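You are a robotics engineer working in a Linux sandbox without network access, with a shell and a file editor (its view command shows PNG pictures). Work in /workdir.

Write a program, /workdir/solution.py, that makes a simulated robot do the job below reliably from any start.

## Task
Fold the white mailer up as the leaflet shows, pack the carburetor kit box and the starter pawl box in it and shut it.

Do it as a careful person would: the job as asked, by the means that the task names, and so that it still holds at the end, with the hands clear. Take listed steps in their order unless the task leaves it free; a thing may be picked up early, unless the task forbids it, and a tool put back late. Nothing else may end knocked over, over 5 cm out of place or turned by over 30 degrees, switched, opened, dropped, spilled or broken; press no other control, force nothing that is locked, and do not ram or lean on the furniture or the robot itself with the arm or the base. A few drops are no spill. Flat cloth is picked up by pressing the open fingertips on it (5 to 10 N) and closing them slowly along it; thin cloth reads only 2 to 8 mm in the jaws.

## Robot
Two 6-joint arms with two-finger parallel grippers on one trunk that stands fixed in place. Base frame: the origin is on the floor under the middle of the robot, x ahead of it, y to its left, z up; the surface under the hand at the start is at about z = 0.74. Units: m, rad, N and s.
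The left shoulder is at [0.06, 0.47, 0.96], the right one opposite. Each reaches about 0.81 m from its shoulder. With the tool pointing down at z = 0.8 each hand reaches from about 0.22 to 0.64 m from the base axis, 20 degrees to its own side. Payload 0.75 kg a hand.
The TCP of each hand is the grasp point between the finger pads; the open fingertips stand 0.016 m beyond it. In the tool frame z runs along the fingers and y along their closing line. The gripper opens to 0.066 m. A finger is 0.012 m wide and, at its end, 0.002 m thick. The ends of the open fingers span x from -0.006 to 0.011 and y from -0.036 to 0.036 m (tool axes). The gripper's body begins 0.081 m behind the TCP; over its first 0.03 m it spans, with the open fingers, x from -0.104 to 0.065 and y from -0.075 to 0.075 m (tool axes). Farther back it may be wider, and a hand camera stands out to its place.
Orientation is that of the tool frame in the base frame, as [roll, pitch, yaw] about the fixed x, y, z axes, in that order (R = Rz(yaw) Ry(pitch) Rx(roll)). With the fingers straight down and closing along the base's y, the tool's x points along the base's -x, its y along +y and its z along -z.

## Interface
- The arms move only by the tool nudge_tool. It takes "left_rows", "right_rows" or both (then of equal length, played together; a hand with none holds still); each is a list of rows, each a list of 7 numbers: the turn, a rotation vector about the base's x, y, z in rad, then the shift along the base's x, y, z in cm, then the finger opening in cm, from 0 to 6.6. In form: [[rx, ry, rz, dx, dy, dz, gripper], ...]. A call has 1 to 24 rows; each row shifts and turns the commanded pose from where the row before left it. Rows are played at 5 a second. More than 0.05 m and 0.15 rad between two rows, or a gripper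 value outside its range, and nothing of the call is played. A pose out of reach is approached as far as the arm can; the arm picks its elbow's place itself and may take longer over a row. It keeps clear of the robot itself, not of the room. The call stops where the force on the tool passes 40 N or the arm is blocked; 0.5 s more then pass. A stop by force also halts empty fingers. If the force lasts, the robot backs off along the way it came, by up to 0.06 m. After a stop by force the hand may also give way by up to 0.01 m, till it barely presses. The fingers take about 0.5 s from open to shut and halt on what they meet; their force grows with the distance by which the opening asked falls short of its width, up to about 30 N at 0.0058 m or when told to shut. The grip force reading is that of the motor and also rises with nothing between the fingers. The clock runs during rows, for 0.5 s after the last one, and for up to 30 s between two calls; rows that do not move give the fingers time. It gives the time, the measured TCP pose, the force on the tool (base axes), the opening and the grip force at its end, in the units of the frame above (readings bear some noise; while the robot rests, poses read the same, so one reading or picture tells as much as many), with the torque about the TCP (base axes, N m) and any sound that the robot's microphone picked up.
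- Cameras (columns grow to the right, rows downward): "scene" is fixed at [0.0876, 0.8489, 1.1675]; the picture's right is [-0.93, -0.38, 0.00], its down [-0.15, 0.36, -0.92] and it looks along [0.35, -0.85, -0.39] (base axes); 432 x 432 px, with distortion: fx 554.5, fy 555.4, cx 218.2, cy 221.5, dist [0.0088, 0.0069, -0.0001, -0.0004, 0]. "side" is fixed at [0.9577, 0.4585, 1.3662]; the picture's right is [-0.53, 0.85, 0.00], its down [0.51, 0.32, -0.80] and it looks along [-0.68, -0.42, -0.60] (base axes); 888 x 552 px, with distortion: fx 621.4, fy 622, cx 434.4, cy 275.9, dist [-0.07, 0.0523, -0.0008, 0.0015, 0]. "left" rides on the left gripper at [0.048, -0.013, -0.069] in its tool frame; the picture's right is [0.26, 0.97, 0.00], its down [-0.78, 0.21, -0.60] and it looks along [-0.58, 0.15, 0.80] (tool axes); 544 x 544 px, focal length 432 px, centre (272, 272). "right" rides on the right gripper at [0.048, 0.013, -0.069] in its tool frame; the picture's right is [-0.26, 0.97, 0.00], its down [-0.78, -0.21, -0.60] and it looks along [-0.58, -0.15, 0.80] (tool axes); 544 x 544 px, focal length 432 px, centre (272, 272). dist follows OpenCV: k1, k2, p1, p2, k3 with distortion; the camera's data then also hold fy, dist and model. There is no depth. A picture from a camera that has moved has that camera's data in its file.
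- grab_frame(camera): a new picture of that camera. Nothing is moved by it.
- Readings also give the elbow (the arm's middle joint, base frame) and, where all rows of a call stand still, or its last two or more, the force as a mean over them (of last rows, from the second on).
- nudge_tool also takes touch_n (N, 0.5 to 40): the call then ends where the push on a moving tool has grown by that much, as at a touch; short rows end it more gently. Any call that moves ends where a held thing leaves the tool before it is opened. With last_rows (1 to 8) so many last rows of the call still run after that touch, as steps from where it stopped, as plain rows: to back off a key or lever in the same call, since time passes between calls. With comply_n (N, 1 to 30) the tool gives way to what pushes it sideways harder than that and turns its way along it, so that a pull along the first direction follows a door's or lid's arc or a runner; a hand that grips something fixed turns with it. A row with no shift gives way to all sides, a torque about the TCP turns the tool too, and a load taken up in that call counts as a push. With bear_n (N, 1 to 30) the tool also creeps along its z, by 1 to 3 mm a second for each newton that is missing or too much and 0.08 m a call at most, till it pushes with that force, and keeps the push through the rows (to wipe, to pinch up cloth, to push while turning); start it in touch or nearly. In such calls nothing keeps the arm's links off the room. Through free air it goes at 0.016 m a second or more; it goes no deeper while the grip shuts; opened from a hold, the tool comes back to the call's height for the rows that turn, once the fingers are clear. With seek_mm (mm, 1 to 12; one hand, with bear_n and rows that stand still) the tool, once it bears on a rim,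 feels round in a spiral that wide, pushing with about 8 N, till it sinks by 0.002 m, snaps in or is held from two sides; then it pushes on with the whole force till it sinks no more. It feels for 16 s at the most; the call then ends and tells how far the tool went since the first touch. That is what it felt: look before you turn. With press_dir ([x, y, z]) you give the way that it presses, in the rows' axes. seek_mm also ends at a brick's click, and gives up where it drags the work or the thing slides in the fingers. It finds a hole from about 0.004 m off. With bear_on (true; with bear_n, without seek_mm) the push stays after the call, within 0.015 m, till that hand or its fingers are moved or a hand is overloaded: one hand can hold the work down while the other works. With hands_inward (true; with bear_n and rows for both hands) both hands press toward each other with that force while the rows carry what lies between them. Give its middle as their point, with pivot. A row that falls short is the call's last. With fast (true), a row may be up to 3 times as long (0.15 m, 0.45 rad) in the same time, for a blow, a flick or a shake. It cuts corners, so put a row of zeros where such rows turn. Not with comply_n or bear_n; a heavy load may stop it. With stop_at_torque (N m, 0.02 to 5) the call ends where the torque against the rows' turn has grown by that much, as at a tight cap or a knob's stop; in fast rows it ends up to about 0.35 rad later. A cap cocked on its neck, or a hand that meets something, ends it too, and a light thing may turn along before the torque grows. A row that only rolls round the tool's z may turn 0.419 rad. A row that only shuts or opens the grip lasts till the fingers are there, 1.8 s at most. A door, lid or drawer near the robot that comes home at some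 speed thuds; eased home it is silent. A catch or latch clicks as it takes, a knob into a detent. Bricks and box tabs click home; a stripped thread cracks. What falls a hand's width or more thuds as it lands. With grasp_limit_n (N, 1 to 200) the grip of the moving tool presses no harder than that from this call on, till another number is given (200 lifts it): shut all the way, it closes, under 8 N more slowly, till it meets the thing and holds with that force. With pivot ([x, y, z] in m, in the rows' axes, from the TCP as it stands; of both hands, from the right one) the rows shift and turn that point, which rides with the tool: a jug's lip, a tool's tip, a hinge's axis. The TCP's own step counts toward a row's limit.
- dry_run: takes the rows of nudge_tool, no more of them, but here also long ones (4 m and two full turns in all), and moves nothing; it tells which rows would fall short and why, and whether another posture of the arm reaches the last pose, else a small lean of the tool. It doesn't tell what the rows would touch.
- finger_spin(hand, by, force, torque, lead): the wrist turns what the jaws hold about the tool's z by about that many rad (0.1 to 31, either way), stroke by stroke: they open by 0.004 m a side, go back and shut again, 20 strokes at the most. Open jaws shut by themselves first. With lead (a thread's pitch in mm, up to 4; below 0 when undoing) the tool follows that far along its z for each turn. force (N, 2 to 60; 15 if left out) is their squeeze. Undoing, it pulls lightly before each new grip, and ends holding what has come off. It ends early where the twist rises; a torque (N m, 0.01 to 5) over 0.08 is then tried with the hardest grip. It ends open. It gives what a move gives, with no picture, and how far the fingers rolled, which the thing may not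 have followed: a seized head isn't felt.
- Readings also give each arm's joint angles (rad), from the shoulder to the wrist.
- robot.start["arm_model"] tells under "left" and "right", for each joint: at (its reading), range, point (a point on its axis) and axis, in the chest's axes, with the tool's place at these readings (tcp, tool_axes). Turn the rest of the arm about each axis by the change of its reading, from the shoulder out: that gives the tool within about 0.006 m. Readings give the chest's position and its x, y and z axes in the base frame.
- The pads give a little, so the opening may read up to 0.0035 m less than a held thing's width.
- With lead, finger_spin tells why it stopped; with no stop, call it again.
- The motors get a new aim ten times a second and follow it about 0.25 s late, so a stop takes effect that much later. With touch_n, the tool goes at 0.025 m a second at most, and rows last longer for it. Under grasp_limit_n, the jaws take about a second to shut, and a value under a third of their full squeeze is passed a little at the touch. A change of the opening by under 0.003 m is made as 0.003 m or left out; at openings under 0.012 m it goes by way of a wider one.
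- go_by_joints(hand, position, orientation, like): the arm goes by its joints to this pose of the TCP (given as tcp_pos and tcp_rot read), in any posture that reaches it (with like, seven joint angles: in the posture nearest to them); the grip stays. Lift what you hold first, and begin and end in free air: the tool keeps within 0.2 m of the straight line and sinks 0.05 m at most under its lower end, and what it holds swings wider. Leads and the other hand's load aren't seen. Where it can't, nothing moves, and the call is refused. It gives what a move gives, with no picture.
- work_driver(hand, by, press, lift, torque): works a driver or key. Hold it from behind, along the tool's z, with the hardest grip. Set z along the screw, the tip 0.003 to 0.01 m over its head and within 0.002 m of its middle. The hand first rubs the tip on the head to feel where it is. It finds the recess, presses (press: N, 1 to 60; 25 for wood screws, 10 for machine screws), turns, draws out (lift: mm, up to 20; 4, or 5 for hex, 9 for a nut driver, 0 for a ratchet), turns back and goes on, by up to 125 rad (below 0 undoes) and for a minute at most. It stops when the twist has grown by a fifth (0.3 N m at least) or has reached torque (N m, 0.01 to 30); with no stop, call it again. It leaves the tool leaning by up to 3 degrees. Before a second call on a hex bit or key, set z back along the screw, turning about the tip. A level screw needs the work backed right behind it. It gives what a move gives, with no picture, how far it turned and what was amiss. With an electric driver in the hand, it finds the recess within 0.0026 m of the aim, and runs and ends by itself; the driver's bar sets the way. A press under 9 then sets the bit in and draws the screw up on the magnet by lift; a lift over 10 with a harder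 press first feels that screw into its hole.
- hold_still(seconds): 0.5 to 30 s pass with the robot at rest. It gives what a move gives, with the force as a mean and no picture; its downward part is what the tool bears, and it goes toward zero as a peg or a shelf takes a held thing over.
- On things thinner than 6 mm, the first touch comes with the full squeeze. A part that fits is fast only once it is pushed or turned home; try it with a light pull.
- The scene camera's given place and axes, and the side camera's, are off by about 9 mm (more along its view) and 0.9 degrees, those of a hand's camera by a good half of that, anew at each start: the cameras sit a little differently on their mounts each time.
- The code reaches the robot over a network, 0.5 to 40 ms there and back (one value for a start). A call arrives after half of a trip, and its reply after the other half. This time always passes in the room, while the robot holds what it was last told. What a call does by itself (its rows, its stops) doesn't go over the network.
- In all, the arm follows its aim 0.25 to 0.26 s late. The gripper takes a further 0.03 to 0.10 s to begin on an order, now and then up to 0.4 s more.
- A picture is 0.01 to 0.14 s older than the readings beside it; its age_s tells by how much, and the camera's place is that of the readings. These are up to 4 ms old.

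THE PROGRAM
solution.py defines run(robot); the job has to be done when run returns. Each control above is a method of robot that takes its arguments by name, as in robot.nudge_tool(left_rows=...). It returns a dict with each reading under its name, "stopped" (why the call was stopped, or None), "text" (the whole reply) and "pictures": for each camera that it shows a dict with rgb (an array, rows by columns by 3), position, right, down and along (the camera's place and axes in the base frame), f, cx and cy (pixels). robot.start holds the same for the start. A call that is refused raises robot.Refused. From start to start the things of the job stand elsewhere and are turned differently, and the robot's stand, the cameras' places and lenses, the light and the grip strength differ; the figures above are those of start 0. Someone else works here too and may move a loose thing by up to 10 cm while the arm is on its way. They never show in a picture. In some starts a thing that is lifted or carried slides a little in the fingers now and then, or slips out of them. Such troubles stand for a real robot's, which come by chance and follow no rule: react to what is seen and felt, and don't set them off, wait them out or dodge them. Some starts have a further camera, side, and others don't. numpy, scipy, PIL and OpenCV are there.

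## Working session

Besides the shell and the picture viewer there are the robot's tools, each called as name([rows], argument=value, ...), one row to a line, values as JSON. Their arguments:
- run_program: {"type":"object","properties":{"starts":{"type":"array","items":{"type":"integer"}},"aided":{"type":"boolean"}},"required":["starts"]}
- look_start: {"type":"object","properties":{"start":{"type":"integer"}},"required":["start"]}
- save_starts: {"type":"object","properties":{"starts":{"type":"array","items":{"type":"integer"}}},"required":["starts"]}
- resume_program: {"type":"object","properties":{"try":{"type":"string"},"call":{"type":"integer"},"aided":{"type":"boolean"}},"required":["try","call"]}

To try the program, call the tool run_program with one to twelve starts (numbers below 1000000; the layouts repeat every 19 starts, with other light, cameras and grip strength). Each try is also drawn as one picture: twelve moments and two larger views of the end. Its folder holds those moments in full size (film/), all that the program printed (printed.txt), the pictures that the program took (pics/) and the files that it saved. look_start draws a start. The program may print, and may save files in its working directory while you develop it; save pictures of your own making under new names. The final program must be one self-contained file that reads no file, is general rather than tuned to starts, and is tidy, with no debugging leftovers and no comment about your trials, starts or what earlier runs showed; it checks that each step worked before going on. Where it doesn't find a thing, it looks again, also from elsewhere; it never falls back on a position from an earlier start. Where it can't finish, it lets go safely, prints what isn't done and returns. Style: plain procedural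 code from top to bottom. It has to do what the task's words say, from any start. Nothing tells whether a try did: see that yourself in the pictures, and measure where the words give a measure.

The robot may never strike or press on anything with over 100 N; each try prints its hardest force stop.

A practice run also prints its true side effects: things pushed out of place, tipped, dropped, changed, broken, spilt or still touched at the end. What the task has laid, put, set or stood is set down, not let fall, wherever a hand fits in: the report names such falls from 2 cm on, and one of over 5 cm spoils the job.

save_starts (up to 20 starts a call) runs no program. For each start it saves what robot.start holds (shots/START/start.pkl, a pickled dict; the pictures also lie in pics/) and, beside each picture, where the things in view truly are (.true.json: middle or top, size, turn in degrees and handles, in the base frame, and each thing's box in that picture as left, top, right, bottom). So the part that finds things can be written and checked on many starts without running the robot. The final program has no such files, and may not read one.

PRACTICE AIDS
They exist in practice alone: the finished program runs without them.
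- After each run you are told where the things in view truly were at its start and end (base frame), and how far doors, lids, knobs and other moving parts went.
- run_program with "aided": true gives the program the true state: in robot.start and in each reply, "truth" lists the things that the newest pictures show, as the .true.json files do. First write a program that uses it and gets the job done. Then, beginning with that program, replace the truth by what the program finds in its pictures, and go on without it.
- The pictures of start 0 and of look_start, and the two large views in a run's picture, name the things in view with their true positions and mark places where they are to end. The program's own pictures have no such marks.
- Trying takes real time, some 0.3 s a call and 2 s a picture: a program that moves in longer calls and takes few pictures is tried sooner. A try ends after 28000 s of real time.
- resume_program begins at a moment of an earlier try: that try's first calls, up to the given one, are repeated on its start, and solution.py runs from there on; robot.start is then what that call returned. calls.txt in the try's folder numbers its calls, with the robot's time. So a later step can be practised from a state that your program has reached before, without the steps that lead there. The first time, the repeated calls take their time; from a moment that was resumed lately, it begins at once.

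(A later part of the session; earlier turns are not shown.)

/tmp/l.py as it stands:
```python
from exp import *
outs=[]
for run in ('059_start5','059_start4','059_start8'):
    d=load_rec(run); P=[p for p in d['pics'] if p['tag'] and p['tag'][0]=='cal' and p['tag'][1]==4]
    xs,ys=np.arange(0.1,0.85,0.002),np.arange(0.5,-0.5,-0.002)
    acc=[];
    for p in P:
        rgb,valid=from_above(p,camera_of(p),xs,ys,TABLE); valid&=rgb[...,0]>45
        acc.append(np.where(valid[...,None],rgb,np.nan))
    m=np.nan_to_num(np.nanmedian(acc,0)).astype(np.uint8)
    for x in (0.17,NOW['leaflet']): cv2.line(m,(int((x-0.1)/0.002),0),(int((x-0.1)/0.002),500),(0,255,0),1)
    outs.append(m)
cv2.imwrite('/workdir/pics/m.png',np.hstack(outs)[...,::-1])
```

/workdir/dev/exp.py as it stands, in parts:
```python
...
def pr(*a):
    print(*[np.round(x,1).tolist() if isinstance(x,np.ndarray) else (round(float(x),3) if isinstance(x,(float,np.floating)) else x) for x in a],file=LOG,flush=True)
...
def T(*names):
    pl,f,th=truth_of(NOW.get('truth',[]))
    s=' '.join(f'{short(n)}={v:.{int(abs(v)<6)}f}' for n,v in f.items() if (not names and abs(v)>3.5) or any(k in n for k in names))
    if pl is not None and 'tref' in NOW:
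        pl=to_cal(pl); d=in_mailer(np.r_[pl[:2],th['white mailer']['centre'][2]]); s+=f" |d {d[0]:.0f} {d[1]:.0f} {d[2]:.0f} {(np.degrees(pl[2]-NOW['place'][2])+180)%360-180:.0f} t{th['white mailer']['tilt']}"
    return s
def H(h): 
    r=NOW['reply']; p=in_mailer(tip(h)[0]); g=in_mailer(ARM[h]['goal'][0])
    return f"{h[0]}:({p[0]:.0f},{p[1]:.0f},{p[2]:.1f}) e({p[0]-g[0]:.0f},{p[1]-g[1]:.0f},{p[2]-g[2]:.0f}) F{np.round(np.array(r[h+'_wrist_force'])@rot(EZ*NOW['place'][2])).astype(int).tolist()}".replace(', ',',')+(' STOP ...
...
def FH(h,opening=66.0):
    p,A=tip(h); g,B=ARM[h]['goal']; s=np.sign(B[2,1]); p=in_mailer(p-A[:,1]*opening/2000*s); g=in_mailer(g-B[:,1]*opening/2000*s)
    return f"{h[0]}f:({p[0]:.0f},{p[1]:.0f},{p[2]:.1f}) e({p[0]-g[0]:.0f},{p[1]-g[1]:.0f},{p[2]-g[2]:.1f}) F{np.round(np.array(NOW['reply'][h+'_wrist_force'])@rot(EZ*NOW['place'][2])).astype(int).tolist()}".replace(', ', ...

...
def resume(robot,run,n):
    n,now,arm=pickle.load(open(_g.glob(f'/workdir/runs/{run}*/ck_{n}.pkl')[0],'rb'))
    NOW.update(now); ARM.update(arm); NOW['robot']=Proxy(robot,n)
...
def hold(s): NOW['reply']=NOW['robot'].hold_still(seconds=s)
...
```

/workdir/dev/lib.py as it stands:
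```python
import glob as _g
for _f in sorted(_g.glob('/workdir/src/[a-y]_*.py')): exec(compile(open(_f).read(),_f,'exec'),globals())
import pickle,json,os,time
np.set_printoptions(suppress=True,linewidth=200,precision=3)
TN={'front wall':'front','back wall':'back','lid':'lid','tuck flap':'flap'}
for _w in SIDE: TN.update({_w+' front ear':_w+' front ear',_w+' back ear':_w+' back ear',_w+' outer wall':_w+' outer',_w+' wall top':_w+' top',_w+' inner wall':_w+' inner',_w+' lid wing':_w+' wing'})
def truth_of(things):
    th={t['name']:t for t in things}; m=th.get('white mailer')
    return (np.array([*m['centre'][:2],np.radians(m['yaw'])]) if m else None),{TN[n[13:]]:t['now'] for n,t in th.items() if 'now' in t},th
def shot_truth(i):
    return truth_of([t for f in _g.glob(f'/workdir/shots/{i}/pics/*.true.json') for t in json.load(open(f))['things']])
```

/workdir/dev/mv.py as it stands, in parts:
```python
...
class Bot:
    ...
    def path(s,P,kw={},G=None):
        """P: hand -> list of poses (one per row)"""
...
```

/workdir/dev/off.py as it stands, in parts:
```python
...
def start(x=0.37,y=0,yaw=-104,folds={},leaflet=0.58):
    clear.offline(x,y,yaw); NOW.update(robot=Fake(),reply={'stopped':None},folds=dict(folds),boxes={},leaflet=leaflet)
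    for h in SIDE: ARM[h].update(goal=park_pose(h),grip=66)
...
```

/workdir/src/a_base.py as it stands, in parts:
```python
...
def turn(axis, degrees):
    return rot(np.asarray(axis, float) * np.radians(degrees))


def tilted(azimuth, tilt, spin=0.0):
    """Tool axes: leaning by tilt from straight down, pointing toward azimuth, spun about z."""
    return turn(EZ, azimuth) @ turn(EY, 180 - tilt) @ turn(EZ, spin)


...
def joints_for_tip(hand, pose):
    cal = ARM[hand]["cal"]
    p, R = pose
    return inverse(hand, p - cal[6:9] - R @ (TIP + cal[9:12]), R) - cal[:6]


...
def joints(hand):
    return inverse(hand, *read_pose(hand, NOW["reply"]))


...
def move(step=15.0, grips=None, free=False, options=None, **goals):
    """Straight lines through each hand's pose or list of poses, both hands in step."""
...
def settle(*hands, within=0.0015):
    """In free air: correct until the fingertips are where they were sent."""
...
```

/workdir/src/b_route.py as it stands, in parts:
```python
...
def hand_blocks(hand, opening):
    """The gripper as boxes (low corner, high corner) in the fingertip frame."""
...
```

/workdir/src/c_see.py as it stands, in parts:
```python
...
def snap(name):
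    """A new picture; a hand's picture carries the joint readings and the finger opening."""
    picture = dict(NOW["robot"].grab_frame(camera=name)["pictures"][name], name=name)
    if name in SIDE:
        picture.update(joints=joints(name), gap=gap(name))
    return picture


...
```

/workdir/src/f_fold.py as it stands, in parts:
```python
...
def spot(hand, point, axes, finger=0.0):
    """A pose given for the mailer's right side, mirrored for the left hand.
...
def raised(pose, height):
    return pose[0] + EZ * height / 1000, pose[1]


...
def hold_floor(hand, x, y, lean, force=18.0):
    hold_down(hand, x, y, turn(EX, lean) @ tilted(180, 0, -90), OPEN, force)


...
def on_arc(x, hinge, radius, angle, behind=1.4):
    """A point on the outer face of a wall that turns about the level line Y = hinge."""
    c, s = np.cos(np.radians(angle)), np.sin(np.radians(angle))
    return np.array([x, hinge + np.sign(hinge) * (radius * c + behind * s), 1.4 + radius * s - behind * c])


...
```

View /workdir/pics/m.png

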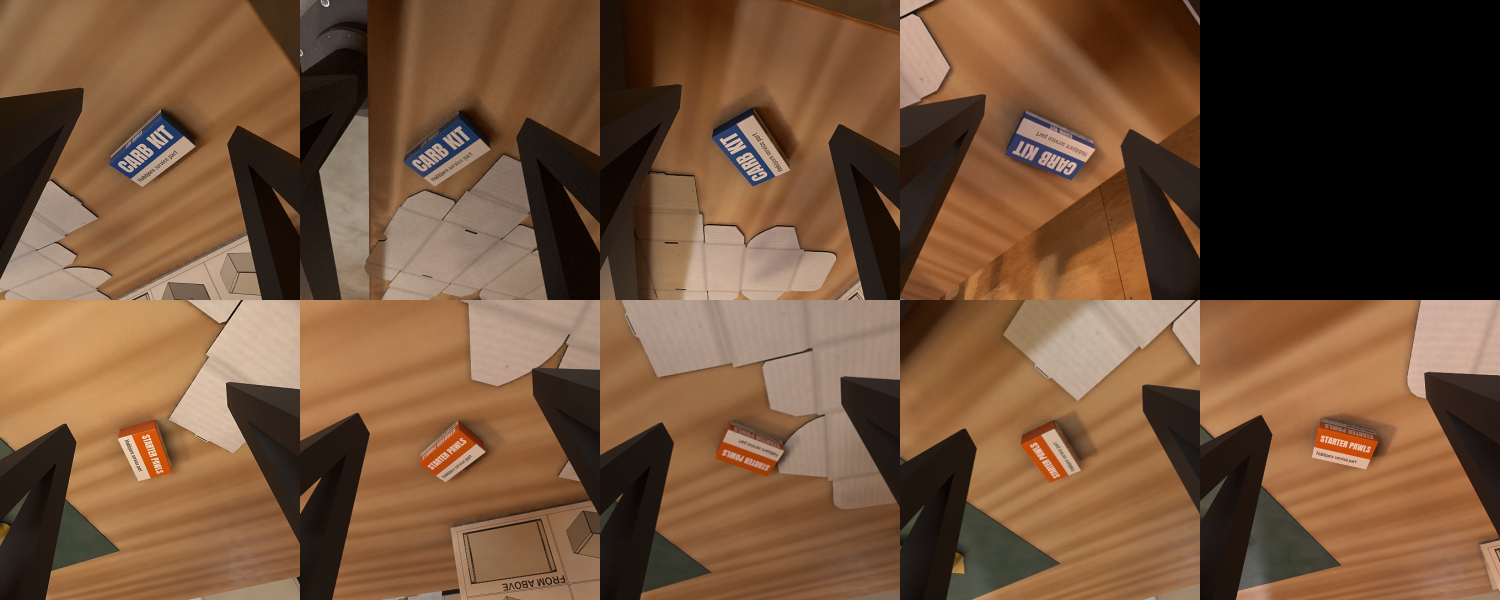

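```bash
cd /workdir/dev; echo $PYTHONPATH; PYTHONPATH=.:$PYTHONPATH python /tmp/l.py 2>&1 | tail -3
```

```text
/tmp/l.py:10: RuntimeWarning: All-NaN slice encountered
  m=np.nan_to_num(np.nanmedian(acc,0)).astype(np.uint8)
```

View /workdir/pics/m.png

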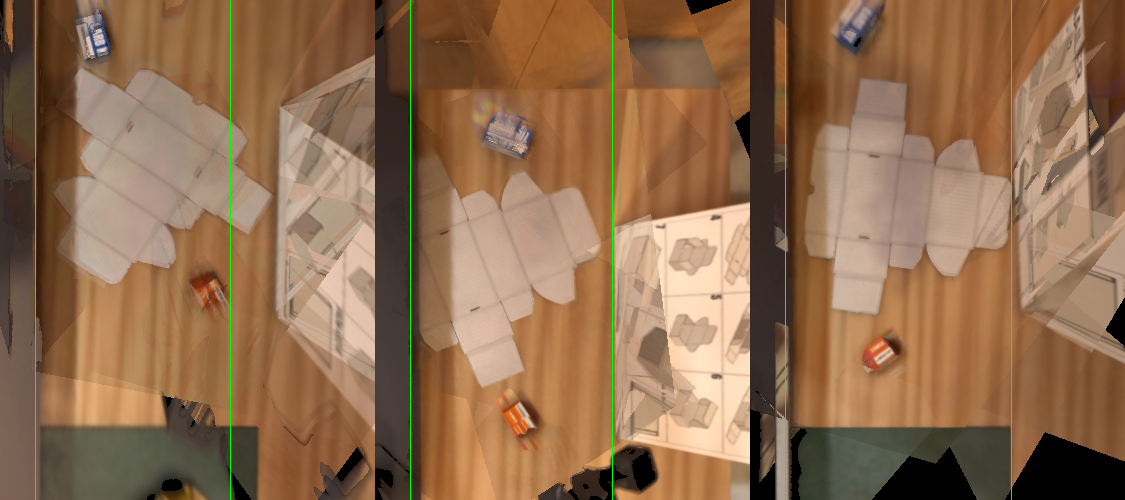

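```bash
cd /workdir/dev; cat off.py clear.py | head -80; cat > /tmp/l.py <<'E'
from exp import *
n,now,arm=pickle.load(open('/workdir/runs/059_start5/ck_193.pkl','rb')); NOW.update(now); ARM.update(arm)
def corners(h,pose,op):
    picks=np.array(np.meshgrid([0,1],[0,1],[0,1])).reshape(3,-1).T
    b=hand_blocks(h,op); return pose[0]+b[:,picks,[0,1,2]]@pose[1].T
def under(hand,end,angle,out=0.0):
    axes = tilted(180, np.interp(angle, [6, 92], [55, 74]), 90 - max(end, 0) * 0.45 * max(angle - 20, 0))
    point = on_arc(72 + out, 51.5 * end, 56, angle, 1.4 + 3 * np.sin(np.radians(angle)))
    return spot(hand, point, axes, -OPEN / 2)
for pl in ((0.276,0,254),(0.275,0.009,258),(0.272,0.03,269),(0.288,0.004,254),(0.34,0,255)):
    NOW['place']=np.array([pl[0],pl[1],np.radians(pl[2])]); print(pl)
    for a,o in((3,75),(3,12),(6,0),(45,0),(100,0)):
        c=corners('right',under('right',1,a,o),66); 
        d=np.maximum(c[...,0]-0.17,c[...,2]-0.825); k=np.unravel_index(d.argmin(),d.shape); print('  R',a,o,round(d.min()*1000),k[0],c[k].round(3))
    pose=spot('left',(22,-12,4),turn(EX,7)@tilted(180,0,-90)); c=corners('left',pose,66)
    d=np.maximum(c[...,0]-0.17,c[...,2]-0.825); k=np.unravel_index(d.argmin(),d.shape); print('  L',round(d.min()*1000),k[0],c[k].round(3))
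E
PYTHONPATH=.:$PYTHONPATH python /tmp/l.py 2>&1 | tail -42
```

```text
"""Fake robot for offline checks of the motions."""
import os,sys
sys.path.insert(0,'/workdir/dev'); os.chdir('/workdir/pics')
import exp
from exp import *
import clear
exp.LOG=sys.stdout
class Fake:
    Refused=ValueError
    def hold_still(s,**k): return NOW['reply']
WORST={}; WATCH=[None]
def fake_play(paths,grips=None,free=False,**o):
    for h,p in paths.items():
        ARM[h]['goal']=p[-1]; ARM[h]['aim']=joints_for_tip(h,p[-1])
        if grips and h in grips: ARM[h]['grip']=float(np.broadcast_to(grips[h],len(p))[-1])
    return True
exp._play=fake_play
lib.tip=lambda h:ARM[h]['goal']; lib.joints=lambda h:joints_for_tip(h,ARM[h]['goal']); lib.gap=lambda h:ARM[h]['grip']
lib.trace=lambda *a:None; lib.pressed=lambda h,p,f:p; lib.settle=lambda *a,**k:None
def _td(h,p): lib.move(**{h:p}); return 0
lib.touch_down=_td
def start(x=0.37,y=0,yaw=-104,folds={},leaflet=0.58):
    clear.offline(x,y,yaw); NOW.update(robot=Fake(),reply={'stopped':None},folds=dict(folds),boxes={},leaflet=leaflet)
    for h in SIDE: ARM[h].update(goal=park_pose(h),grip=66)
def rep(tag,folds={},limit=8,**poses):
    clear.report(tag,{h:p[0] for h,p in poses.items()},{h:p[1] for h,p in poses.items()},dict(NOW['folds'],**folds),limit)
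from lib import *
from scipy.spatial import ConvexHull
import itertools
def box(x,y,z): return np.array(list(itertools.product(x,y,z)),float)
def parts(hand,gap):
    P={}
    for s in(-1,1):
        f=[[x,s*(gap/2+y),z] for z,xs,ys in((0,(-5,5),(0,2.3)),(-50,(-24,18),(5,25)),(-62,(-30,26),(6,28)),(-92,(-23,18),(7,28))) for x in xs for y in ys]
        P['f+' if s>0 else 'f-']=np.array(f,float)
    c=-13*SIDE[hand]
    P.update(rail=box((-24,26),(-77,77),(-90,-117)),cam=box((20,63),(c-12,c+12),(-87,-109)),block=box((-115,-40),(-35,35),(-110,-155)),motor=box((-42,20),(-38,38),(-117,-230)))
    return P
_c={}
def hulls(hand,gap):
    k=(hand,round(gap))
    if k not in _c:
        out={}
        for n,v in parts(hand,gap).items():
            h=ConvexHull(v); pts=[a+(b-a)*t for s in h.simplices for a,b in itertools.combinations(v[s],2) for t in np.linspace(0,1,9)]
            out[n]=(np.unique(np.round(h.equations,5),axis=0),np.unique(np.round(pts,1),axis=0))
        _c[k]=out
    return _c[k]
PP={}
for n,(_,_,_,poly) in PANELS.items():
    poly=np.array(poly,np.float32); lo,hi=poly.min(0),poly.max(0)
    g=[(x,y) for x in np.arange(lo[0],hi[0],5) for y in np.arange(lo[1],hi[1],5) if cv2.pointPolygonTest(poly,(float(x),float(y)),False)>0]
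    g+=[a+(b-a)*t for a,b in zip(poly,np.roll(poly,-1,0)) for t in np.linspace(0,1,int(np.linalg.norm(b-a)/3)+2)]
    PP[n]=np.c_[np.array(g),np.zeros(len(g))]/1000
def sd(pts,pose,eq): 
    l=(pts-pose[0])@pose[1]*1000; return (l@eq[:,:3].T+eq[:,3]).max(1).min()
def clearance(poses,gaps,place=None,folds=None,skip=()):
    out={}
    def put(k,v): out[k]=min(out.get(k,1e9),v)
    W={h:{n:poses[h][0]+p/1000@poses[h][1].T for n,(e,p) in hulls(h,gaps[h]).items()} for h in poses}
    for h in poses:
        for n,p in W[h].items():
            if n[0]!='f': put(f'{h[0]}.{n}/table',(p[:,2].min()-TABLE)*1000)
            put(f'{h[0]}.{n}/platform',np.maximum(p[:,0]-0.17,p[:,2]-0.825).min()*1000)
    if len(poses)==2:
        for a,b in(('left','right'),('right','left')):
            for n,(e,_) in hulls(a,gaps[a]).items():
                for m,p in W[b].items(): put(f'l.{n}/r.{m}' if a=='left' else f'l.{m}/r.{n}',sd(p,poses[a],e))
    if folds is not None:
        for name,(R,t) in panel_frames(place,folds).items():
            pts=PP[name]@R.T+t
            for h in poses:
                for n,(e,_) in hulls(h,gaps[h]).items():
                    if n[0]=='f' and pts[:,2].max()<TABLE+0.003: continue
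                    put(f'{h[0]}.{n}/{name}',sd(pts,poses[h],e)-1.4)
    return out
def qinfo(h,pose):
    q=joints_for_tip(h,pose); return f"{h[0]}q[{q[2]:.1f} {q[3]:.1f} {q[4]:.1f} {q[5]:.1f}]"
def report(tag,poses,gaps,folds,limit=12):
    c=clearance(poses,gaps,NOW['place'],folds)
(0.276, 0, 254)
  R 3 75 83 3 [ 0.253 -0.362  0.882]
  R 3 12 100 3 [ 0.27  -0.302  0.882]
  R 6 0 103 3 [ 0.273 -0.29   0.885]
  R 45 0 84 1 [ 0.254 -0.15   0.867]
  R 100 0 21 1 [ 0.191 -0.157  0.837]
  L 14 2 [0.158 0.093 0.839]
(0.275, 0.009, 258)
  R 3 75 103 1 [ 0.273 -0.212  0.833]
  R 3 12 117 1 [ 0.287 -0.151  0.833]
  R 6 0 119 1 [ 0.289 -0.139  0.836]
  R 45 0 94 1 [ 0.264 -0.142  0.867]
  R 100 0 31 1 [ 0.201 -0.153  0.837]
  L 14 2 [0.15  0.094 0.839]
(0.272, 0.03, 269)
  R 3 75 143 1 [ 0.313 -0.188  0.833]
  R 3 12 144 1 [ 0.314 -0.125  0.833]
  R 6 0 144 1 [ 0.314 -0.113  0.836]
  R 45 0 120 1 [ 0.29  -0.12   0.867]
  R 100 0 60 1 [ 0.23  -0.143  0.837]
  L 14 2 [0.133 0.089 0.839]
(0.288, 0.004, 254)
  R 3 75 95 3 [ 0.265 -0.358  0.882]
  R 3 12 112 3 [ 0.282 -0.298  0.882]
  R 6 0 115 3 [ 0.285 -0.286  0.885]
  R 45 0 96 1 [ 0.266 -0.146  0.867]
  R 100 0 33 1 [ 0.203 -0.153  0.837]
  L 14 2 [0.17  0.097 0.839]
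(0.34, 0, 255)
  R 3 75 153 3 [ 0.323 -0.363  0.882]
  R 3 12 169 3 [ 0.339 -0.302  0.882]
  R 6 0 172 3 [ 0.342 -0.29   0.885]
  R 45 0 149 3 [ 0.319 -0.272  0.947]
  R 100 0 79 3 [ 0.243 -0.286  0.904]
  L 32 2 [0.202 0.024 0.839]
```

```bash
cd /workdir/dev; for r in ../runs/059* ../runs/056*; do echo $(basename $r) $(grep -m1 -A8 "STEP', 'fold the back" $r/log.txt | grep -E "^  under|^  \('in" | cut -c1-70); done; cat >> /tmp/l.py <<'E'
print()
for pl in ((0.276,0,254),(0.275,0.009,258),(0.288,0.004,254),(0.34,0,255)):
    NOW['place']=np.array([pl[0],pl[1],np.radians(pl[2])]); print(pl)
    for a,o in((3,75),(3,40),(3,12),(6,0),(45,0),(100,0)):
        print(a,o,joints_for_tip('right',under('right',1,a,o)))
s=pickle.load(open('/workdir/shots/5/start.pkl','rb')); print([j['range'] for j in s['arm_model']['right']['joints']] if 'joints' in s['arm_model']['right'] else s['arm_model']['right'])
E
PYTHONPATH=.:$PYTHONPATH python /tmp/l.py 2>&1 | tail -30
```

```text
059_start1 ('in', 13) r:(97,76,5.2) e(11,4,1) F[18,-7,11] |d -2 -1 1 0 t0 under r:(60,113,28.6) e(6,6,-4) F[11,-5,5] RBE=30 back=3.8 |d -3 -1
059_start18 ('in', 13) r:(97,78,5.1) e(11,6,1) F[20,-7,14] |d -0 1 1 1 t0 under r:(60,115,29.0) e(7,7,-4) F[12,-5,6] RBE=30 back=3.7 |d -2 0 1
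059_start2 ('in', 13) r:(98,77,3.8) e(12,5,0) F[17,-8,12] |d -1 2 1 1 t0 under r:(60,112,27.1) e(7,5,-5) F[10,-6,2] RBE=32 |d -2 1 1 2 t0
059_start4 ('in', 11) r:(99,73,4.6) e(11,1,0) F[23,-6,19] |d 1 1 1 0 t0 under r:(92,118,28.7) e(0,0,0) F[-3,4,-2] STOP stopped in row 10 (ri
059_start5 ('in', 11) r:(101,73,5.1) e(13,1,0) F[21,-4,18] |d 0 0 1 0 t0 under r:(132,101,30.4) e(0,0,0) F[-1,0,2] STOP stopped in row 3 (rig
059_start8 ('in', 12) r:(98,75,4.6) e(11,3,1) F[19,-7,15] |d -1 -1 1 0 t0 under r:(59,112,28.6) e(6,5,-4) F[11,-4,3] RBE=31 back=4.2 |d -3 -2
056_start0 ('in', 13) r:(96,75,4.8) e(10,3,1) F[15,-6,12] |d -1 1 1 1 t0 under r:(60,114,28.8) e(7,6,-4) F[11,-5,5] RBE=34 |d -2 0 1 2 t0
056_start12 ('in', 11) r:(98,75,4.2) e(10,3,-0) F[18,-5,14] |d 0 0 1 1 t0 under r:(58,113,28.2) e(5,5,-4) F[11,-3,7] RBE=32 |d -2 1 2 2 t0
056_start14 ('in', 13) r:(98,74,4.7) e(12,2,0) F[20,-7,12] |d -0 2 1 0 t0 under r:(62,112,28.8) e(9,5,-4) F[10,-5,4] RBE=35 |d -3 2 1 1 t0
056_start3 ('in', 14) r:(96,77,4.9) e(11,5,1) F[16,-8,10] |d -2 -0 1 1 t0 under r:(61,111,28.3) e(8,4,-4) F[8,-5,1] RBE=30 back=3.9 |d -3 -1 1
056_start5 ('in', 11) r:(101,73,4.7) e(13,1,-0) F[21,-4,17] |d -0 1 1 0 t0 under r:(130,104,29.9) e(0,0,0) F[-2,1,0] STOP stopped in row 3 (rig
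056_start9 ('in', 13) r:(98,75,4.0) e(12,3,0) F[20,-9,13] |d -1 -0 1 1 t0 under r:(61,111,27.4) e(8,4,-5) F[9,-5,3] RBE=34 |d -3 -1 1 1 t0

(0.276, 0, 254)
3 75 [ 0.602  0.527  2.376  2.138  0.747 -1.286]
3 40 [ 0.678  0.558  2.276  2.169  0.685 -1.228]
3 12 [ 0.73   0.587  2.189  2.179  0.634 -1.179]
6 0 [ 0.751  0.592  2.152  2.173  0.607 -1.147]
45 0 [ 0.769  0.527  2.268  2.31   0.78  -1.462]
100 0 [ 0.925  0.55   2.428  2.595  1.088 -2.082]
(0.275, 0.009, 258)
3 75 [ 0.596  0.554  2.286  1.999  0.73  -1.194]
3 40 [ 0.673  0.587  2.19   2.026  0.673 -1.133]
3 12 [ 0.726  0.617  2.105  2.033  0.626 -1.079]
6 0 [ 0.747  0.623  2.069  2.025  0.601 -1.045]
45 0 [ 0.758  0.555  2.19   2.18   0.767 -1.382]
100 0 [ 0.89   0.563  2.369  2.471  1.059 -2.036]
(0.288, 0.004, 254)
3 75 [ 0.592  0.54   2.331  2.1    0.73  -1.247]
3 40 [ 0.666  0.573  2.23   2.126  0.669 -1.188]
3 12 [ 0.717  0.603  2.143  2.132  0.619 -1.135]
6 0 [ 0.737  0.609  2.105  2.124  0.592 -1.103]
45 0 [ 0.753  0.543  2.223  2.273  0.763 -1.429]
100 0 [ 0.9    0.558  2.389  2.562  1.064 -2.063]
(0.34, 0, 255)
3 75 [ 0.493  0.603  2.144  1.853  0.704 -1.058]
3 40 [ 0.566  0.639  2.048  1.867  0.651 -0.992]
3 12 [ 0.618  0.672  1.963  1.864  0.608 -0.93 ]
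6 0 [ 0.638  0.68   1.926  1.85   0.587 -0.891]
45 0 [ 0.643  0.608  2.054  2.041  0.739 -1.264]
100 0 [ 0.75   0.596  2.253  2.35   1.005 -1.959]
{'at': [1.1486, 0.78208, 0.0, 0.75189, 0.0007, 1.63171, 1.13865], 'range': [[-3.05433, 3.05433], [-1.81514, 1.22173], [0.0, 0.0], [0.03491, 3.10669], [-3.05433, 3.05433], [-1.8326, 2.19911], [-3.05433, 3.05433]], 'point': [[0.06, -0.47, -0.0481], [0.06, -0.47, 0.0], [0.06, -0.47, 0.0], [0.1639, -0.2386, 0.1709], [0.2458, -0.0563, 0.1783], [0.2868, 0.0349, 0.1819], [0.2857, 0.0326, 0.0772]], 'axis': [[0.0, 0.0, 1.0], [-0.9122, 0.4097, 0.0], [0.0, 0.0, 0.0], [-0.9122, 0.4097, 0.0], [0.4095, 0.9116, 0.0369], [-0.9122, 0.4097, 0.0006], [-0.0104, -0.0216, -0.9997]], 'slides': [False, False, False, False, False, False, False], 'tcp': [0.2848, 0.0306, -0.0177], 'tool_axes': [[-0.9999, -0.0092, 0.0098], [-0.0094, 0.9997, -0.0215], [-0.0096, -0.0216, -0.9997]]}
```

```bash
cd /workdir; cat > solution.py <<'E'
import sys
sys.path.insert(0,'/workdir/dev')
from exp import *
def run(robot):
    resume(robot,'059_start5',291)
    hand,end='right',1
    def under(angle, out=0.0):
        axes = tilted(180, np.interp(angle, [6, 92], [55, 74]), 90 - max(end, 0) * 0.45 * max(angle - 20, 0))
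        point = on_arc(72 + out, 51.5 * end, 56, angle, 1.4 + 3 * np.sin(np.radians(angle)))
        return spot(hand, point, axes, -OPEN / 2)
    hold_floor(OTHER[hand], 22, -12, 7)
    pr(H('left'))
    pr('table',pry(hand, (131.5, 72), 90 * end, 46.5, 33, 6.5))
    fly(hand, raised(under(3, 75), 30)); pr(FH(hand))
    move(free=True, step=10, **{hand: under(3, 75)}); pr(FH(hand))
    for out in range(63,0,-12):
        ok=move(step=6, **{hand: under(3, out)}); r=NOW['reply']
        pr(out,FH(hand),r['right_torque'],(joints(hand)-ARM[hand]['aim'])*1000,T())
        if not ok: pr(r['text'][:900]); break
    for n in ('scene','side','left','right'):
        if n in robot.start['pictures'] or n in NOW: snap(n)
E
```

```text
(no output)
```

resume_program(try="059_start5", call=291, aided=true)

```text
start 5: the program ran to its end; ended at 588 s after 25 calls; force stops 2, the hardest at 64 N; side effects: parts mailer is still touched; parts mailer right back ear is still touched; picture: runs/060_start5/film.png
truly, at the start (base frame, m): white mailer middle [0.426, 0.198, 0.741], turned 147.0 degrees; carburetor kit box middle [0.282, 0.423, 0.749], turned -74.0 degrees; white mailer inside top [0.424, 0.195, 0.743], turned 147.0 degrees; starter pawl box middle [0.509, -0.082, 0.75], turned 118.0 degrees; white mailer tuck flap middle [0.288, -0.012, 0.741], turned to -0.0 degrees (shut 90.0, open 0.0); white mailer lid middle [0.332, 0.056, 0.741], turned to -0.0 degrees (shut 90.0, open 0.0); white mailer right lid wing middle [0.247, 0.112, 0.741], turned to 0.0 degrees (shut 90.0, open 0.0); white mailer left lid wing middle [0.418, 0.0, 0.741], turned to 0.0 degrees (shut 90.0, open 0.0); white mailer back wall middle [0.379, 0.126, 0.741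], turned to -0.0 degrees (shut 90.0, open 0.0); white mailer right back ear middle [0.289, 0.187, 0.741], turned to 0.0 degrees (shut 90.0, open 0.0); white mailer left back ear middle [0.47, 0.069, 0.741], turned to 0.0 degrees (shut 90.0, open 0.0); white mailer right front ear middle [0.382, 0.328, 0.741], turned to -0.0 degrees (shut 90.0, open 0.0); white mailer right outer wall middle [0.323, 0.266, 0.741], turned to -0.0 degrees (shut 90.0, open 0.0); white mailer right wall top middle [0.291, 0.287, 0.741], turned to -0.0 degrees (shut 90.0, open 0.0); white mailer right inner wall middle [0.26, 0.307, 0.741], turned to -0.0 degrees (shut 90.0, open 0.0); white mailer front wall middle [0.473, 0.27, 0.741], turned to 0.0 degrees (shut 90.0, open 0.0)
truly, at the end (base frame, m): white mailer middle [0.275, 0.008, 0.741], turned -101.0 degrees; carburetor kit box middle [0.282, 0.423, 0.749], turned -74.0 degrees; white mailer inside top [0.279, 0.007, 0.743], turned -101.0 degrees; starter pawl box middle [0.507, -0.204, 0.75], turned 90.0 degrees; white mailer right back ear middle [0.338, -0.11, 0.754], turned to 31.6 degrees (shut 90.0, open 0.0); white mailer right lid wing middle [0.423, -0.124, 0.745], turned to 0.1 degrees (shut 90.0, open 0.0); white mailer front wall middle [0.191, 0.024, 0.742], turned to 0.0 degrees (shut 90.0, open 0.0); white mailer back wall middle [0.36, -0.008, 0.742], turned to 1.5 degrees (shut 90.0, open 0.0); white mailer lid middle [0.443, -0.024, 0.745], turned to -0.0 degrees (shut 90.0, open 0.0); white mailer left outer wall middle [0.299, 0.129, 0.742], turned to 0.0 degrees (shut 90.0, open 0.0); white mailer left front ear middle [0.213, 0.13, 0.742], turned to 0.0 degrees (shut 90.0, open 0.0); white mailer right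 outer wall middle [0.252, -0.113, 0.742], turned to 0.0 degrees (shut 90.0, open 0.0); white mailer left back ear middle [0.379, 0.098, 0.742], turned to 0.1 degrees (shut 90.0, open 0.0); white mailer left wall top middle [0.306, 0.166, 0.742], turned to 0.1 degrees (shut 90.0, open 0.0); white mailer right front ear middle [0.172, -0.082, 0.742], turned to 0.0 degrees (shut 90.0, open 0.0); white mailer right wall top middle [0.245, -0.15, 0.742], turned to -0.0 degrees (shut 90.0, open 0.0)
truly, parts that move: white mailer tuck flap turns from 90 (shut) to 0 (open) degrees: -0 at the start, -0 to -0 on the way, 0 at the end; white mailer lid turns from 90 (shut) to 0 (open) degrees: -0 at the start, -0 to -0 on the way, -0 at the end; white mailer right lid wing turns from 90 (shut) to 0 (open) degrees: 0 at the start, 0 to 0.1 on the way, 0.1 at the end; white mailer left lid wing turns from 90 (shut) to 0 (open) degrees: 0 at the start, 0 to 0.1 on the way, 0.1 at the end; white mailer back wall turns from 90 (shut) to 0 (open) degrees: -0 at the start, -0 to 1.5 on the way, 1.5 at the end; white mailer right back ear turns from 90 (shut) to 0 (open) degrees: 0 at the start, 0 to 47.8 on the way, 31.6 at the end; white mailer left back ear turns from 90 (shut) to 0 (open) degrees: 0 at the start, 0 to 0.1 on the way, 0.1 at the end; white mailer right front ear turns from 90 (shut) to 0 (open) degrees: -0 at the start, -0 to -0 on the way, 0 at the end
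```

```bash
cd /workdir; cat runs/060*/log.txt | cut -c1-250; ls runs/060*/pics
```

```text
   TIGHT left ['hold_down:48'] -6
REACH left hand out of reach, approached as fa
l:(-22,-11,2.3) e(0,0,0) F[5,4,14]
  ('in', 11) r:(101,73,4.7) e(14,1,-0) F[20,-6,17] RBE=17 |d -1 -0 1 0 t0
  up r:(82,73,37.7) e(2,1,-1) F[0,2,-5] RBE=48 |d -2 -1 1 0 t0
table 0.648
rf:(149,106,32.3) e(2,-1,-0.5) F[-1,0,2]
rf:(148,109,3.7) e(1,2,0.9) F[3,-2,4]
63 rf:(139,110,3.2) e(4,3,0.4) F[11,-4,10] [-0.27, 0.08, 0.02] [-15.4, -2.6, 6.8, -7.9, 6.7, 1.9] RBE=20 |d -2 -1 1 0 t0
51 rf:(132,115,3.1) e(9,7,0.3) F[18,-4,16] [-0.58, 0.23, -0.04] [-31.2, -4.3, 11.4, -9.0, 8.4, 7.8] RBE=20 |d -2 -1 1 0 t0
39 rf:(121,119,3.1) e(10,11,0.4) F[20,-4,18] [-0.67, 0.21, -0.04] [-36.8, -3.3, 11.9, 0.5, 10.5, -1.8] RBE=20 |d -2 -1 1 0 t0
27 rf:(108,121,3.2) e(9,14,0.4) F[16,-2,12] [-0.45, 0.03, 0.04] [-37.6, -1.2, 6.6, 5.0, 8.0, -4.8] RBE=20 |d -2 -1 1 0 t0
15 rf:(94,122,3.2) e(7,14,0.4) F[5,0,4] [0.11, 0.04, 0.17] [-34.0, -1.3, -1.3, -8.1, -1.2, 10.0] RBE=23 |d -2 -1 1 0 t0
3 rf:(82,117,3.1) e(7,10,0.3) F[13,-3,10] [-0.23, 0.05, 0.09] [-26.8, -2.1, 4.8, -3.1, 4.9, 2.8] RBE=32 |d -2 -1 1 0 t0
333_side.json
333_side.png
359_scene.json
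359_scene.png
360_side.json
360_side.png
```

```bash
cd /workdir; cat > solution.py <<'E'
import sys
sys.path.insert(0,'/workdir/dev')
from exp import *
def run(robot):
    resume(robot,'059_start5',291)
    hand,end='right',1
    def under(angle, out=0.0):
        axes = tilted(180, np.interp(angle, [6, 92], [57, 74]), 90 - max(end, 0) * 0.45 * max(angle - 20, 0))
        point = on_arc(72 + out, 51.5 * end, 54, angle, 1.4 + 3 * np.sin(np.radians(angle)))
        return spot(hand, point, axes, -OPEN / 2)
    hold_floor(OTHER[hand], 22, -12, 7)
    pr(H('left'))
    table=pry(hand, (131.5, 72), 90 * end, 46.5, 33, 6.5); pr('table',table)
    fly(hand, raised(under(3, 75), 30)); pr(FH(hand))
    move(free=True, step=10, **{hand: raised(under(3, 75),table+4)}); pr(FH(hand)); settle(hand); pr(FH(hand))
    for a,out,up in ((3,30,3.5),(4,14,2),(7,0,1)):
        ok=move(step=6, **{hand: raised(under(a, out),table+up)}); r=NOW['reply']
        pr(out,FH(hand),T())
        if not ok: pr(r['text'][:900]); break
    move(step=6, **{hand: [under(angle) for angle in (18, 30, 45, 60, 75, 90, 100)]}); pr(FH(hand),T())
    hold(3)
    move(step=10, **{hand: [under(70), under(46), under(44, 75), raised(under(44, 75), 40)]}); pr(FH(hand),T())
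E
```

```text
(no output)
```

resume_program(try="059_start5", call=291, aided=true)

```text
start 5: the program ran to its end; ended at 599 s after 24 calls; force stops 0; side effects: parts mailer is still touched; picture: runs/061_start5/film.png
truly, at the start (base frame, m): white mailer middle [0.426, 0.198, 0.741], turned 147.0 degrees; carburetor kit box middle [0.282, 0.423, 0.749], turned -74.0 degrees; white mailer inside top [0.424, 0.195, 0.743], turned 147.0 degrees; starter pawl box middle [0.509, -0.082, 0.75], turned 118.0 degrees; white mailer tuck flap middle [0.288, -0.012, 0.741], turned to -0.0 degrees (shut 90.0, open 0.0); white mailer lid middle [0.332, 0.056, 0.741], turned to -0.0 degrees (shut 90.0, open 0.0); white mailer right lid wing middle [0.247, 0.112, 0.741], turned to 0.0 degrees (shut 90.0, open 0.0); white mailer left lid wing middle [0.418, 0.0, 0.741], turned to 0.0 degrees (shut 90.0, open 0.0); white mailer back wall middle [0.379, 0.126, 0.741], turned to -0.0 degrees (shut 90.0, open 0.0); white mailer right back ear middle [0.289, 0.187, 0.741], turned to 0.0 degrees (shut 90.0, open 0.0); white mailer left back ear middle [0.47, 0.069, 0.741], turned to 0.0 degrees (shut 90.0, open 0.0); white mailer right front ear middle [0.382, 0.328, 0.741], turned to -0.0 degrees (shut 90.0, open 0.0); white mailer right outer wall middle [0.323, 0.266, 0.741], turned to -0.0 degrees (shut 90.0, open 0.0); white mailer right wall top middle [0.291, 0.287, 0.741], turned to -0.0 degrees (shut 90.0, open 0.0); white mailer right inner wall middle [0.26, 0.307, 0.741], turned to -0.0 degrees (shut 90.0, open 0.0); white mailer front wall middle [0.473, 0.27, 0.741], turned to 0.0 degrees (shut 90.0, open 0.0)
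truly, at the end (base frame, m): white mailer middle [0.274, 0.009, 0.741], turned -101.0 degrees; carburetor kit box middle [0.282, 0.423, 0.749], turned -74.0 degrees; white mailer inside top [0.278, 0.008, 0.743], turned -101.0 degrees; starter pawl box middle [0.507, -0.204, 0.75], turned 90.0 degrees; white mailer front wall middle [0.19, 0.025, 0.742], turned to 1.3 degrees (shut 90.0, open 0.0); white mailer right lid wing middle [0.396, -0.118, 0.816], turned to 0.1 degrees (shut 90.0, open 0.0); white mailer back wall middle [0.351, -0.005, 0.763], turned to 39.3 degrees (shut 90.0, open 0.0); white mailer right back ear middle [0.325, -0.109, 0.769], turned to 21.2 degrees (shut 90.0, open 0.0); white mailer left outer wall middle [0.297, 0.13, 0.742], turned to 0.7 degrees (shut 90.0, open 0.0); white mailer left front ear middle [0.211, 0.131, 0.742], turned to 0.2 degrees (shut 90.0, open 0.0); white mailer left back ear middle [0.37, 0.101, 0.762], turned to 0.1 degrees (shut 90.0, open 0.0); white mailer right wall top middle [0.244, -0.149, 0.742], turned to -0.0 degrees (shut 90.0, open 0.0); white mailer left wall top middle [0.304, 0.167, 0.742], turned to 0.1 degrees (shut 90.0, open 0.0); white mailer right outer wall middle [0.252, -0.112, 0.742], turned to 0.0 degrees (shut 90.0, open 0.0); white mailer right front ear middle [0.171, -0.081, 0.742], turned to 0.0 degrees (shut 90.0, open 0.0); white mailer right inner wall middle [0.238, -0.185, 0.742], turned to 0.0 degrees (shut 90.0, open 0.0)
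truly, parts that move: white mailer tuck flap turns from 90 (shut) to 0 (open) degrees: -0 at the start, -0 to -0 on the way, -0 at the end; white mailer lid turns from 90 (shut) to 0 (open) degrees: -0 at the start, -0.1 to -0 on the way, -0.1 at the end; white mailer right lid wing turns from 90 (shut) to 0 (open) degrees: 0 at the start, 0 to 0.1 on the way, 0.1 at the end; white mailer left lid wing turns from 90 (shut) to 0 (open) degrees: 0 at the start, 0 to 0 on the way, 0 at the end; white mailer back wall turns from 90 (shut) to 0 (open) degrees: -0 at the start, -0 to 83.1 on the way, 39.3 at the end; white mailer right back ear turns from 90 (shut) to 0 (open) degrees: 0 at the start, 0 to 48.1 on the way, 21.2 at the end; white mailer left back ear turns from 90 (shut) to 0 (open) degrees: 0 at the start, 0 to 0.1 on the way, 0.1 at the end; white mailer right front ear turns from 90 (shut) to 0 (open) degrees: -0 at the start, -0 to -0 on the way, 0 at the end
```

```bash
cd /workdir; cat runs/061*/log.txt | cut -c1-250
```

```text
   TIGHT left ['hold_down:48'] -6
REACH left hand out of reach, approached as fa
l:(-22,-11,2.4) e(0,0,0) F[4,4,14]
  ('in', 11) r:(105,74,4.5) e(18,2,-0) F[25,-9,21] RBE=17 |d -0 -0 1 0 t0
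  up r:(82,73,37.6) e(2,1,-1) F[0,2,-5] RBE=48 |d -1 -0 1 0 t0
table 0.4
rf:(149,104,32.1) e(2,-2,-0.6) F[-1,1,4]
rf:(148,107,7.8) e(1,2,0.7) F[1,-1,4]
rf:(147,106,7.6) e(-0,-0,0.5) F[1,-3,4]
30 rf:(102,105,5.5) e(0,-0,-1.0) F[4,-2,4] RBE=20 |d -1 -0 1 0 t0
14 rf:(88,106,3.2) e(2,1,-2.8) F[7,-2,4] RBE=26 |d -1 -0 1 0 t0
0 rf:(78,111,3.1) e(6,6,-4.5) F[9,-3,4] RBE=33 |d -3 1 1 1 t0
   TIGHT right ['run:20'] 4
rf:(81,65,50.9) e(9,18,-4.5) F[3,5,2] RBE=23 back=81 |d -2 -3 1 -1 t0
rf:(146,92,77.8) e(-1,-0,1.4) F[-3,2,-5] back=39 RBE=21 |d -3 -3 1 0 t0
```

```bash
cd /workdir; grep -B6 -A6 "STOPPED" runs/059_start8/log.txt | cut -c1-190; echo; grep -B5 -A14 "STOPPED stopped in row 22" runs/059_start5/log.txt | cut -c1-190; grep -B5 -A3 "REACH" runs/059_start8/log.txt | cut -c1-150
```

```text
  22 r:(119,56,14.8) e(2,4,3) F[-2,9,-5] RBE=21 front=88 back=97 LFE=-19 LBE=-33 RFE=-21 |d -1 0 1 1 t0
  41 r:(123,59,15.2) e(15,16,4) F[2,9,-4] RBE=22 front=88 back=97 LFE=-19 LBE=-33 RFE=-21 |d 0 -3 1 -1 t0
  51 r:(90,31,19.9) e(3,-1,-3) F[1,2,3] RBE=90 front=88 back=93 RFE=-21 LFE=-19 LBE=-33 |d 0 -5 1 -2 t0
  44 r:(85,42,34.3) e(3,-0,-2) F[4,-3,3] RBE=100 front=88 back=87 LFE=-19 RFE=-21 LBE=-33 |d 0 -5 1 -2 t0
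  33 r:(70,39,33.5) e(2,-1,-1) F[4,-4,4] RBE=123 front=88 back=78 LFE=-19 RFE=-21 LBE=-33 |d 0 -5 1 -2 t0
  20 r:(61,45,32.1) e(1,0,-1) F[4,-5,3] RBE=150 front=88 back=80 LFE=-19 LBE=-33 RFE=-21 |d 0 -5 1 -2 t0
STOPPED stopped in row 2 (left hand): the force on the tool passed its limit at 40 N (the readings are from 
  pinch r:(61,45,32.6) e(0,-0,-0) F[1,-1,1] RBE=172 front=88 back=89 LFE=-19 LBE=-33 RFE=-21 |d -2 -2 2 -4 t0
  26 r:(60,42,42.8) e(-3,3,10) F[-2,6,-5] RBE=130 front=88 back=89 RFE=-21 LFE=-19 LBE=-33 |d -10 2 2 -2 t0
  40 r:(89,36,41.7) e(-4,4,12) F[-3,4,-4] RBE=99 front=88 back=89 RFE=-21 LFE=-19 LBE=-33 |d -12 2 2 -2 t0
  54 r:(88,42,40.1) e(-5,3,10) F[2,-5,3] RBE=99 front=88 back=89 RFE=-21 LFE=-19 LBE=-33 |d -12 2 2 -2 t0
  out r:(144,41,69.1) e(-3,4,12) F[-2,3,-5] front=88 RBE=99 back=89 RFE=-21 LFE=-19 |d -12 2 2 -2 t0
  ('fit', 0.025, np.float64(0.65)) LFE=-19 RFE=-21 front=88 RBE=99 |d -12 2 2 -2 t0

BOX star [514.6, -80.6, 750.5] 116.092
  ('STEP', 'set the starter pawl box aside')  |d 0 0 1 -0 t0
  ('box', 'star', np.float64(0.84))  |d 0 0 1 -0 t0
  ('hover', [0.0, -0.7, -0.4], np.float64(0.016))  |d 0 0 1 -0 t0
  41.0 r:(-224,191,4.2) e(1,2,-3) F[3,12,2]  |d 0 0 1 -0 t0
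STOPPED stopped in row 22 (right hand): the held thing left the tool; the commanded pose is now the measured
GBJ left None
GBJ right None
  ('STUCK', 'the right hand was stopped on its way')  |d 0 0 1 -0 t0
GBJ left None
GBJ right None
  ('box', 'star', np.float64(0.77))  |d 0 0 1 -0 t0
  ('box', 'star', np.float64(0.73))  |d 0 0 1 -0 t0
BOX star [537.8, -145.0, 750.3] 95.067
  ('STEP', 'set the starter pawl box aside')  |d 0 0 1 -0 t0
  ('box', 'star', np.float64(0.82))  |d 0 0 1 -0 t0
  ('hover', [-0.4, -0.5, 0.4], np.float64(0.004))  |d 0 0 1 -0 t0
  41.0 r:(-277,231,3.5) e(2,2,-4) F[1,0,1]  |d 0 0 1 -0 t0
  ('aside', array([ 0.51, -0.2 ,  0.75]), np.float64(0.004000000000000021))  |d 0 0 1 -0 t0
  ('box', 'star', np.float64(0.85))  |d 0 0 1 -0 t0
  (10, 8.7) l:(-85,-2,9.3) e(7,4,9) F[8,3,7] LO=90 LI=110 RO=90 RI=87 LFE=90 RFE=90 RBE=90 LBE=90 LT=70 RT=92 front=90 back=89 |d 0 -0 1 -0 t0
  (6, 9.0) l:(-85,-2,8.9) e(6,4,8) F[8,4,8] LO=90 LI=107 RO=90 RI=87 LFE=90 RFE=90 RBE=90 LBE=90 LT=73 RT=92 front=90 back=89 |d 0 -0 1 -0 t0
  (3, 9.299999999999999) l:(-85,-2,7.5) e(6,3,7) F[9,4,6] LO=90 RO=90 LI=101 RI=87 LFE=90 RFE=90 RBE=90 LBE=90 LT=79 RT=92 front=90 back=89 |d 0 -0 1 
SOUND ['heard: click']
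  (2, 9.299999999999999) l:(-85,-2,7.3) e(6,3,7) F[9,4,5] LO=90 RO=90 LI=100 RI=87 LFE=90 RFE=90 RBE=90 LBE=90 LT=80 RT=92 front=90 back=89 |d 0 -0 1 
REACH left hand out of reach, approached as fa
  top l:(-89,-0,72.0) e(5,8,20) F[-4,-3,23] RO=90 LT=94 RI=87 RFE=89 RBE=90 RT=92 LI=85 LO=90 LBE=91 LFE=91 |d -4 -11 1 6 t0
  out l:(-87,-0,120.1) e(-4,-0,-2) F[0,1,-4] RT=92 LT=94 RFE=89 RI=87 RO=90 RBE=90 LI=85 LO=90 LBE=90 |d -1 -11 1 6 t0
  ('fit', 0.025, np.float64(0.63)) LT=94 RT=92 LFE=90 RFE=89 LO=90 LI=85 RO=90 RI=87 |d -1 -11 1 6 t0
```

```bash
cd /workdir; for r in runs/055* runs/056* runs/059*; do python - $r <<'E'
import sys,re
step=''; out=[]; boxes={}
for l in open(sys.argv[1]+'/log.txt'):
    if 'STEP' in l: step=l.split("'")[3]
    m=re.match(r'LOOK (\d+) (\[.*?\]) moved (\[.*?\])',l)
    if m:
        v=eval(m[3])
        if (abs(v[0])+abs(v[1])>22) and 'blank' not in step: out.append((step[:18],m[1],v))
    m=re.match(r'BOX (\w+) (\[.*?\])',l)
    if m:
        v=eval(m[2]); o=boxes.get(m[1]); boxes[m[1]]=v
        if o and abs(o[0]-v[0])+abs(o[1]-v[1])>15 and 'aside' not in step: out.append((m[1],step[:18],o[:2],v[:2]))
    if 'hover' in l and max(map(abs,eval(re.search(r'\[.*?\]',l)[0])))>4: out.append(l[:50])
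print(sys.argv[1],out)
E
done
```

```text
runs/055_start0 [('carb', 'slide the blank be', [365.6, 374.9], [441.0, 377.7]), ('star', 'slide the blank be', [335.3, -190.6], [525.6, -249.6])]
runs/055_start12 [('carb', 'slide the blank be', [304.2, 222.2], [527.5, 224.6]), ('star', 'slide the blank be', [354.2, -354.7], [529.7, -355.4])]
runs/055_start14 []
runs/055_start5 []
runs/055_start9 [('carb', 'slide the blank be', [302.9, 187.5], [539.1, 202.1]), ('star', 'slide the blank be', [442.4, -241.4], [526.7, -284.0])]
runs/056_start0 [('carb', 'slide the blank be', [365.6, 375.1], [440.8, 377.6]), ('star', 'slide the blank be', [335.3, -190.4], [526.5, -251.6])]
runs/056_start12 [('carb', 'slide the blank be', [304.8, 222.4], [523.8, 224.3]), ('star', 'slide the blank be', [354.8, -354.5], [529.4, -354.7])]
runs/056_start14 [('carb', 'slide the blank be', [345.9, 370.3], [443.8, 368.1]), ('star', 'slide the blank be', [358.1, -272.9], [521.4, -266.9])]
runs/056_start3 [('carb', 'slide the blank be', [299.3, 355.9], [442.5, 356.8]), ('star', 'slide the blank be', [445.1, -218.7], [525.4, -234.7]), ('fold the lid', '734', [45.0, 4.8, 8.0]), ('fold the lid', '756', [44.0, 7.8, 7.0])]
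runs/056_start5 [('star', 'slide the blank be', [512.3, -80.8], [505.6, -204.1]), ('fold the back', '241', [1.2, 26.0, 12.0])]
runs/056_start9 [('carb', 'slide the blank be', [302.5, 187.2], [538.0, 204.4]), ('star', 'slide the blank be', [442.9, -241.4], [528.7, -281.7])]
runs/059_start1 []
runs/059_start18 []
runs/059_start2 []
runs/059_start4 [('fold the back', '183', [6, 18, 8])]
runs/059_start5 [('fold the back', '320', [-3, 22, 11])]
runs/059_start8 []
```

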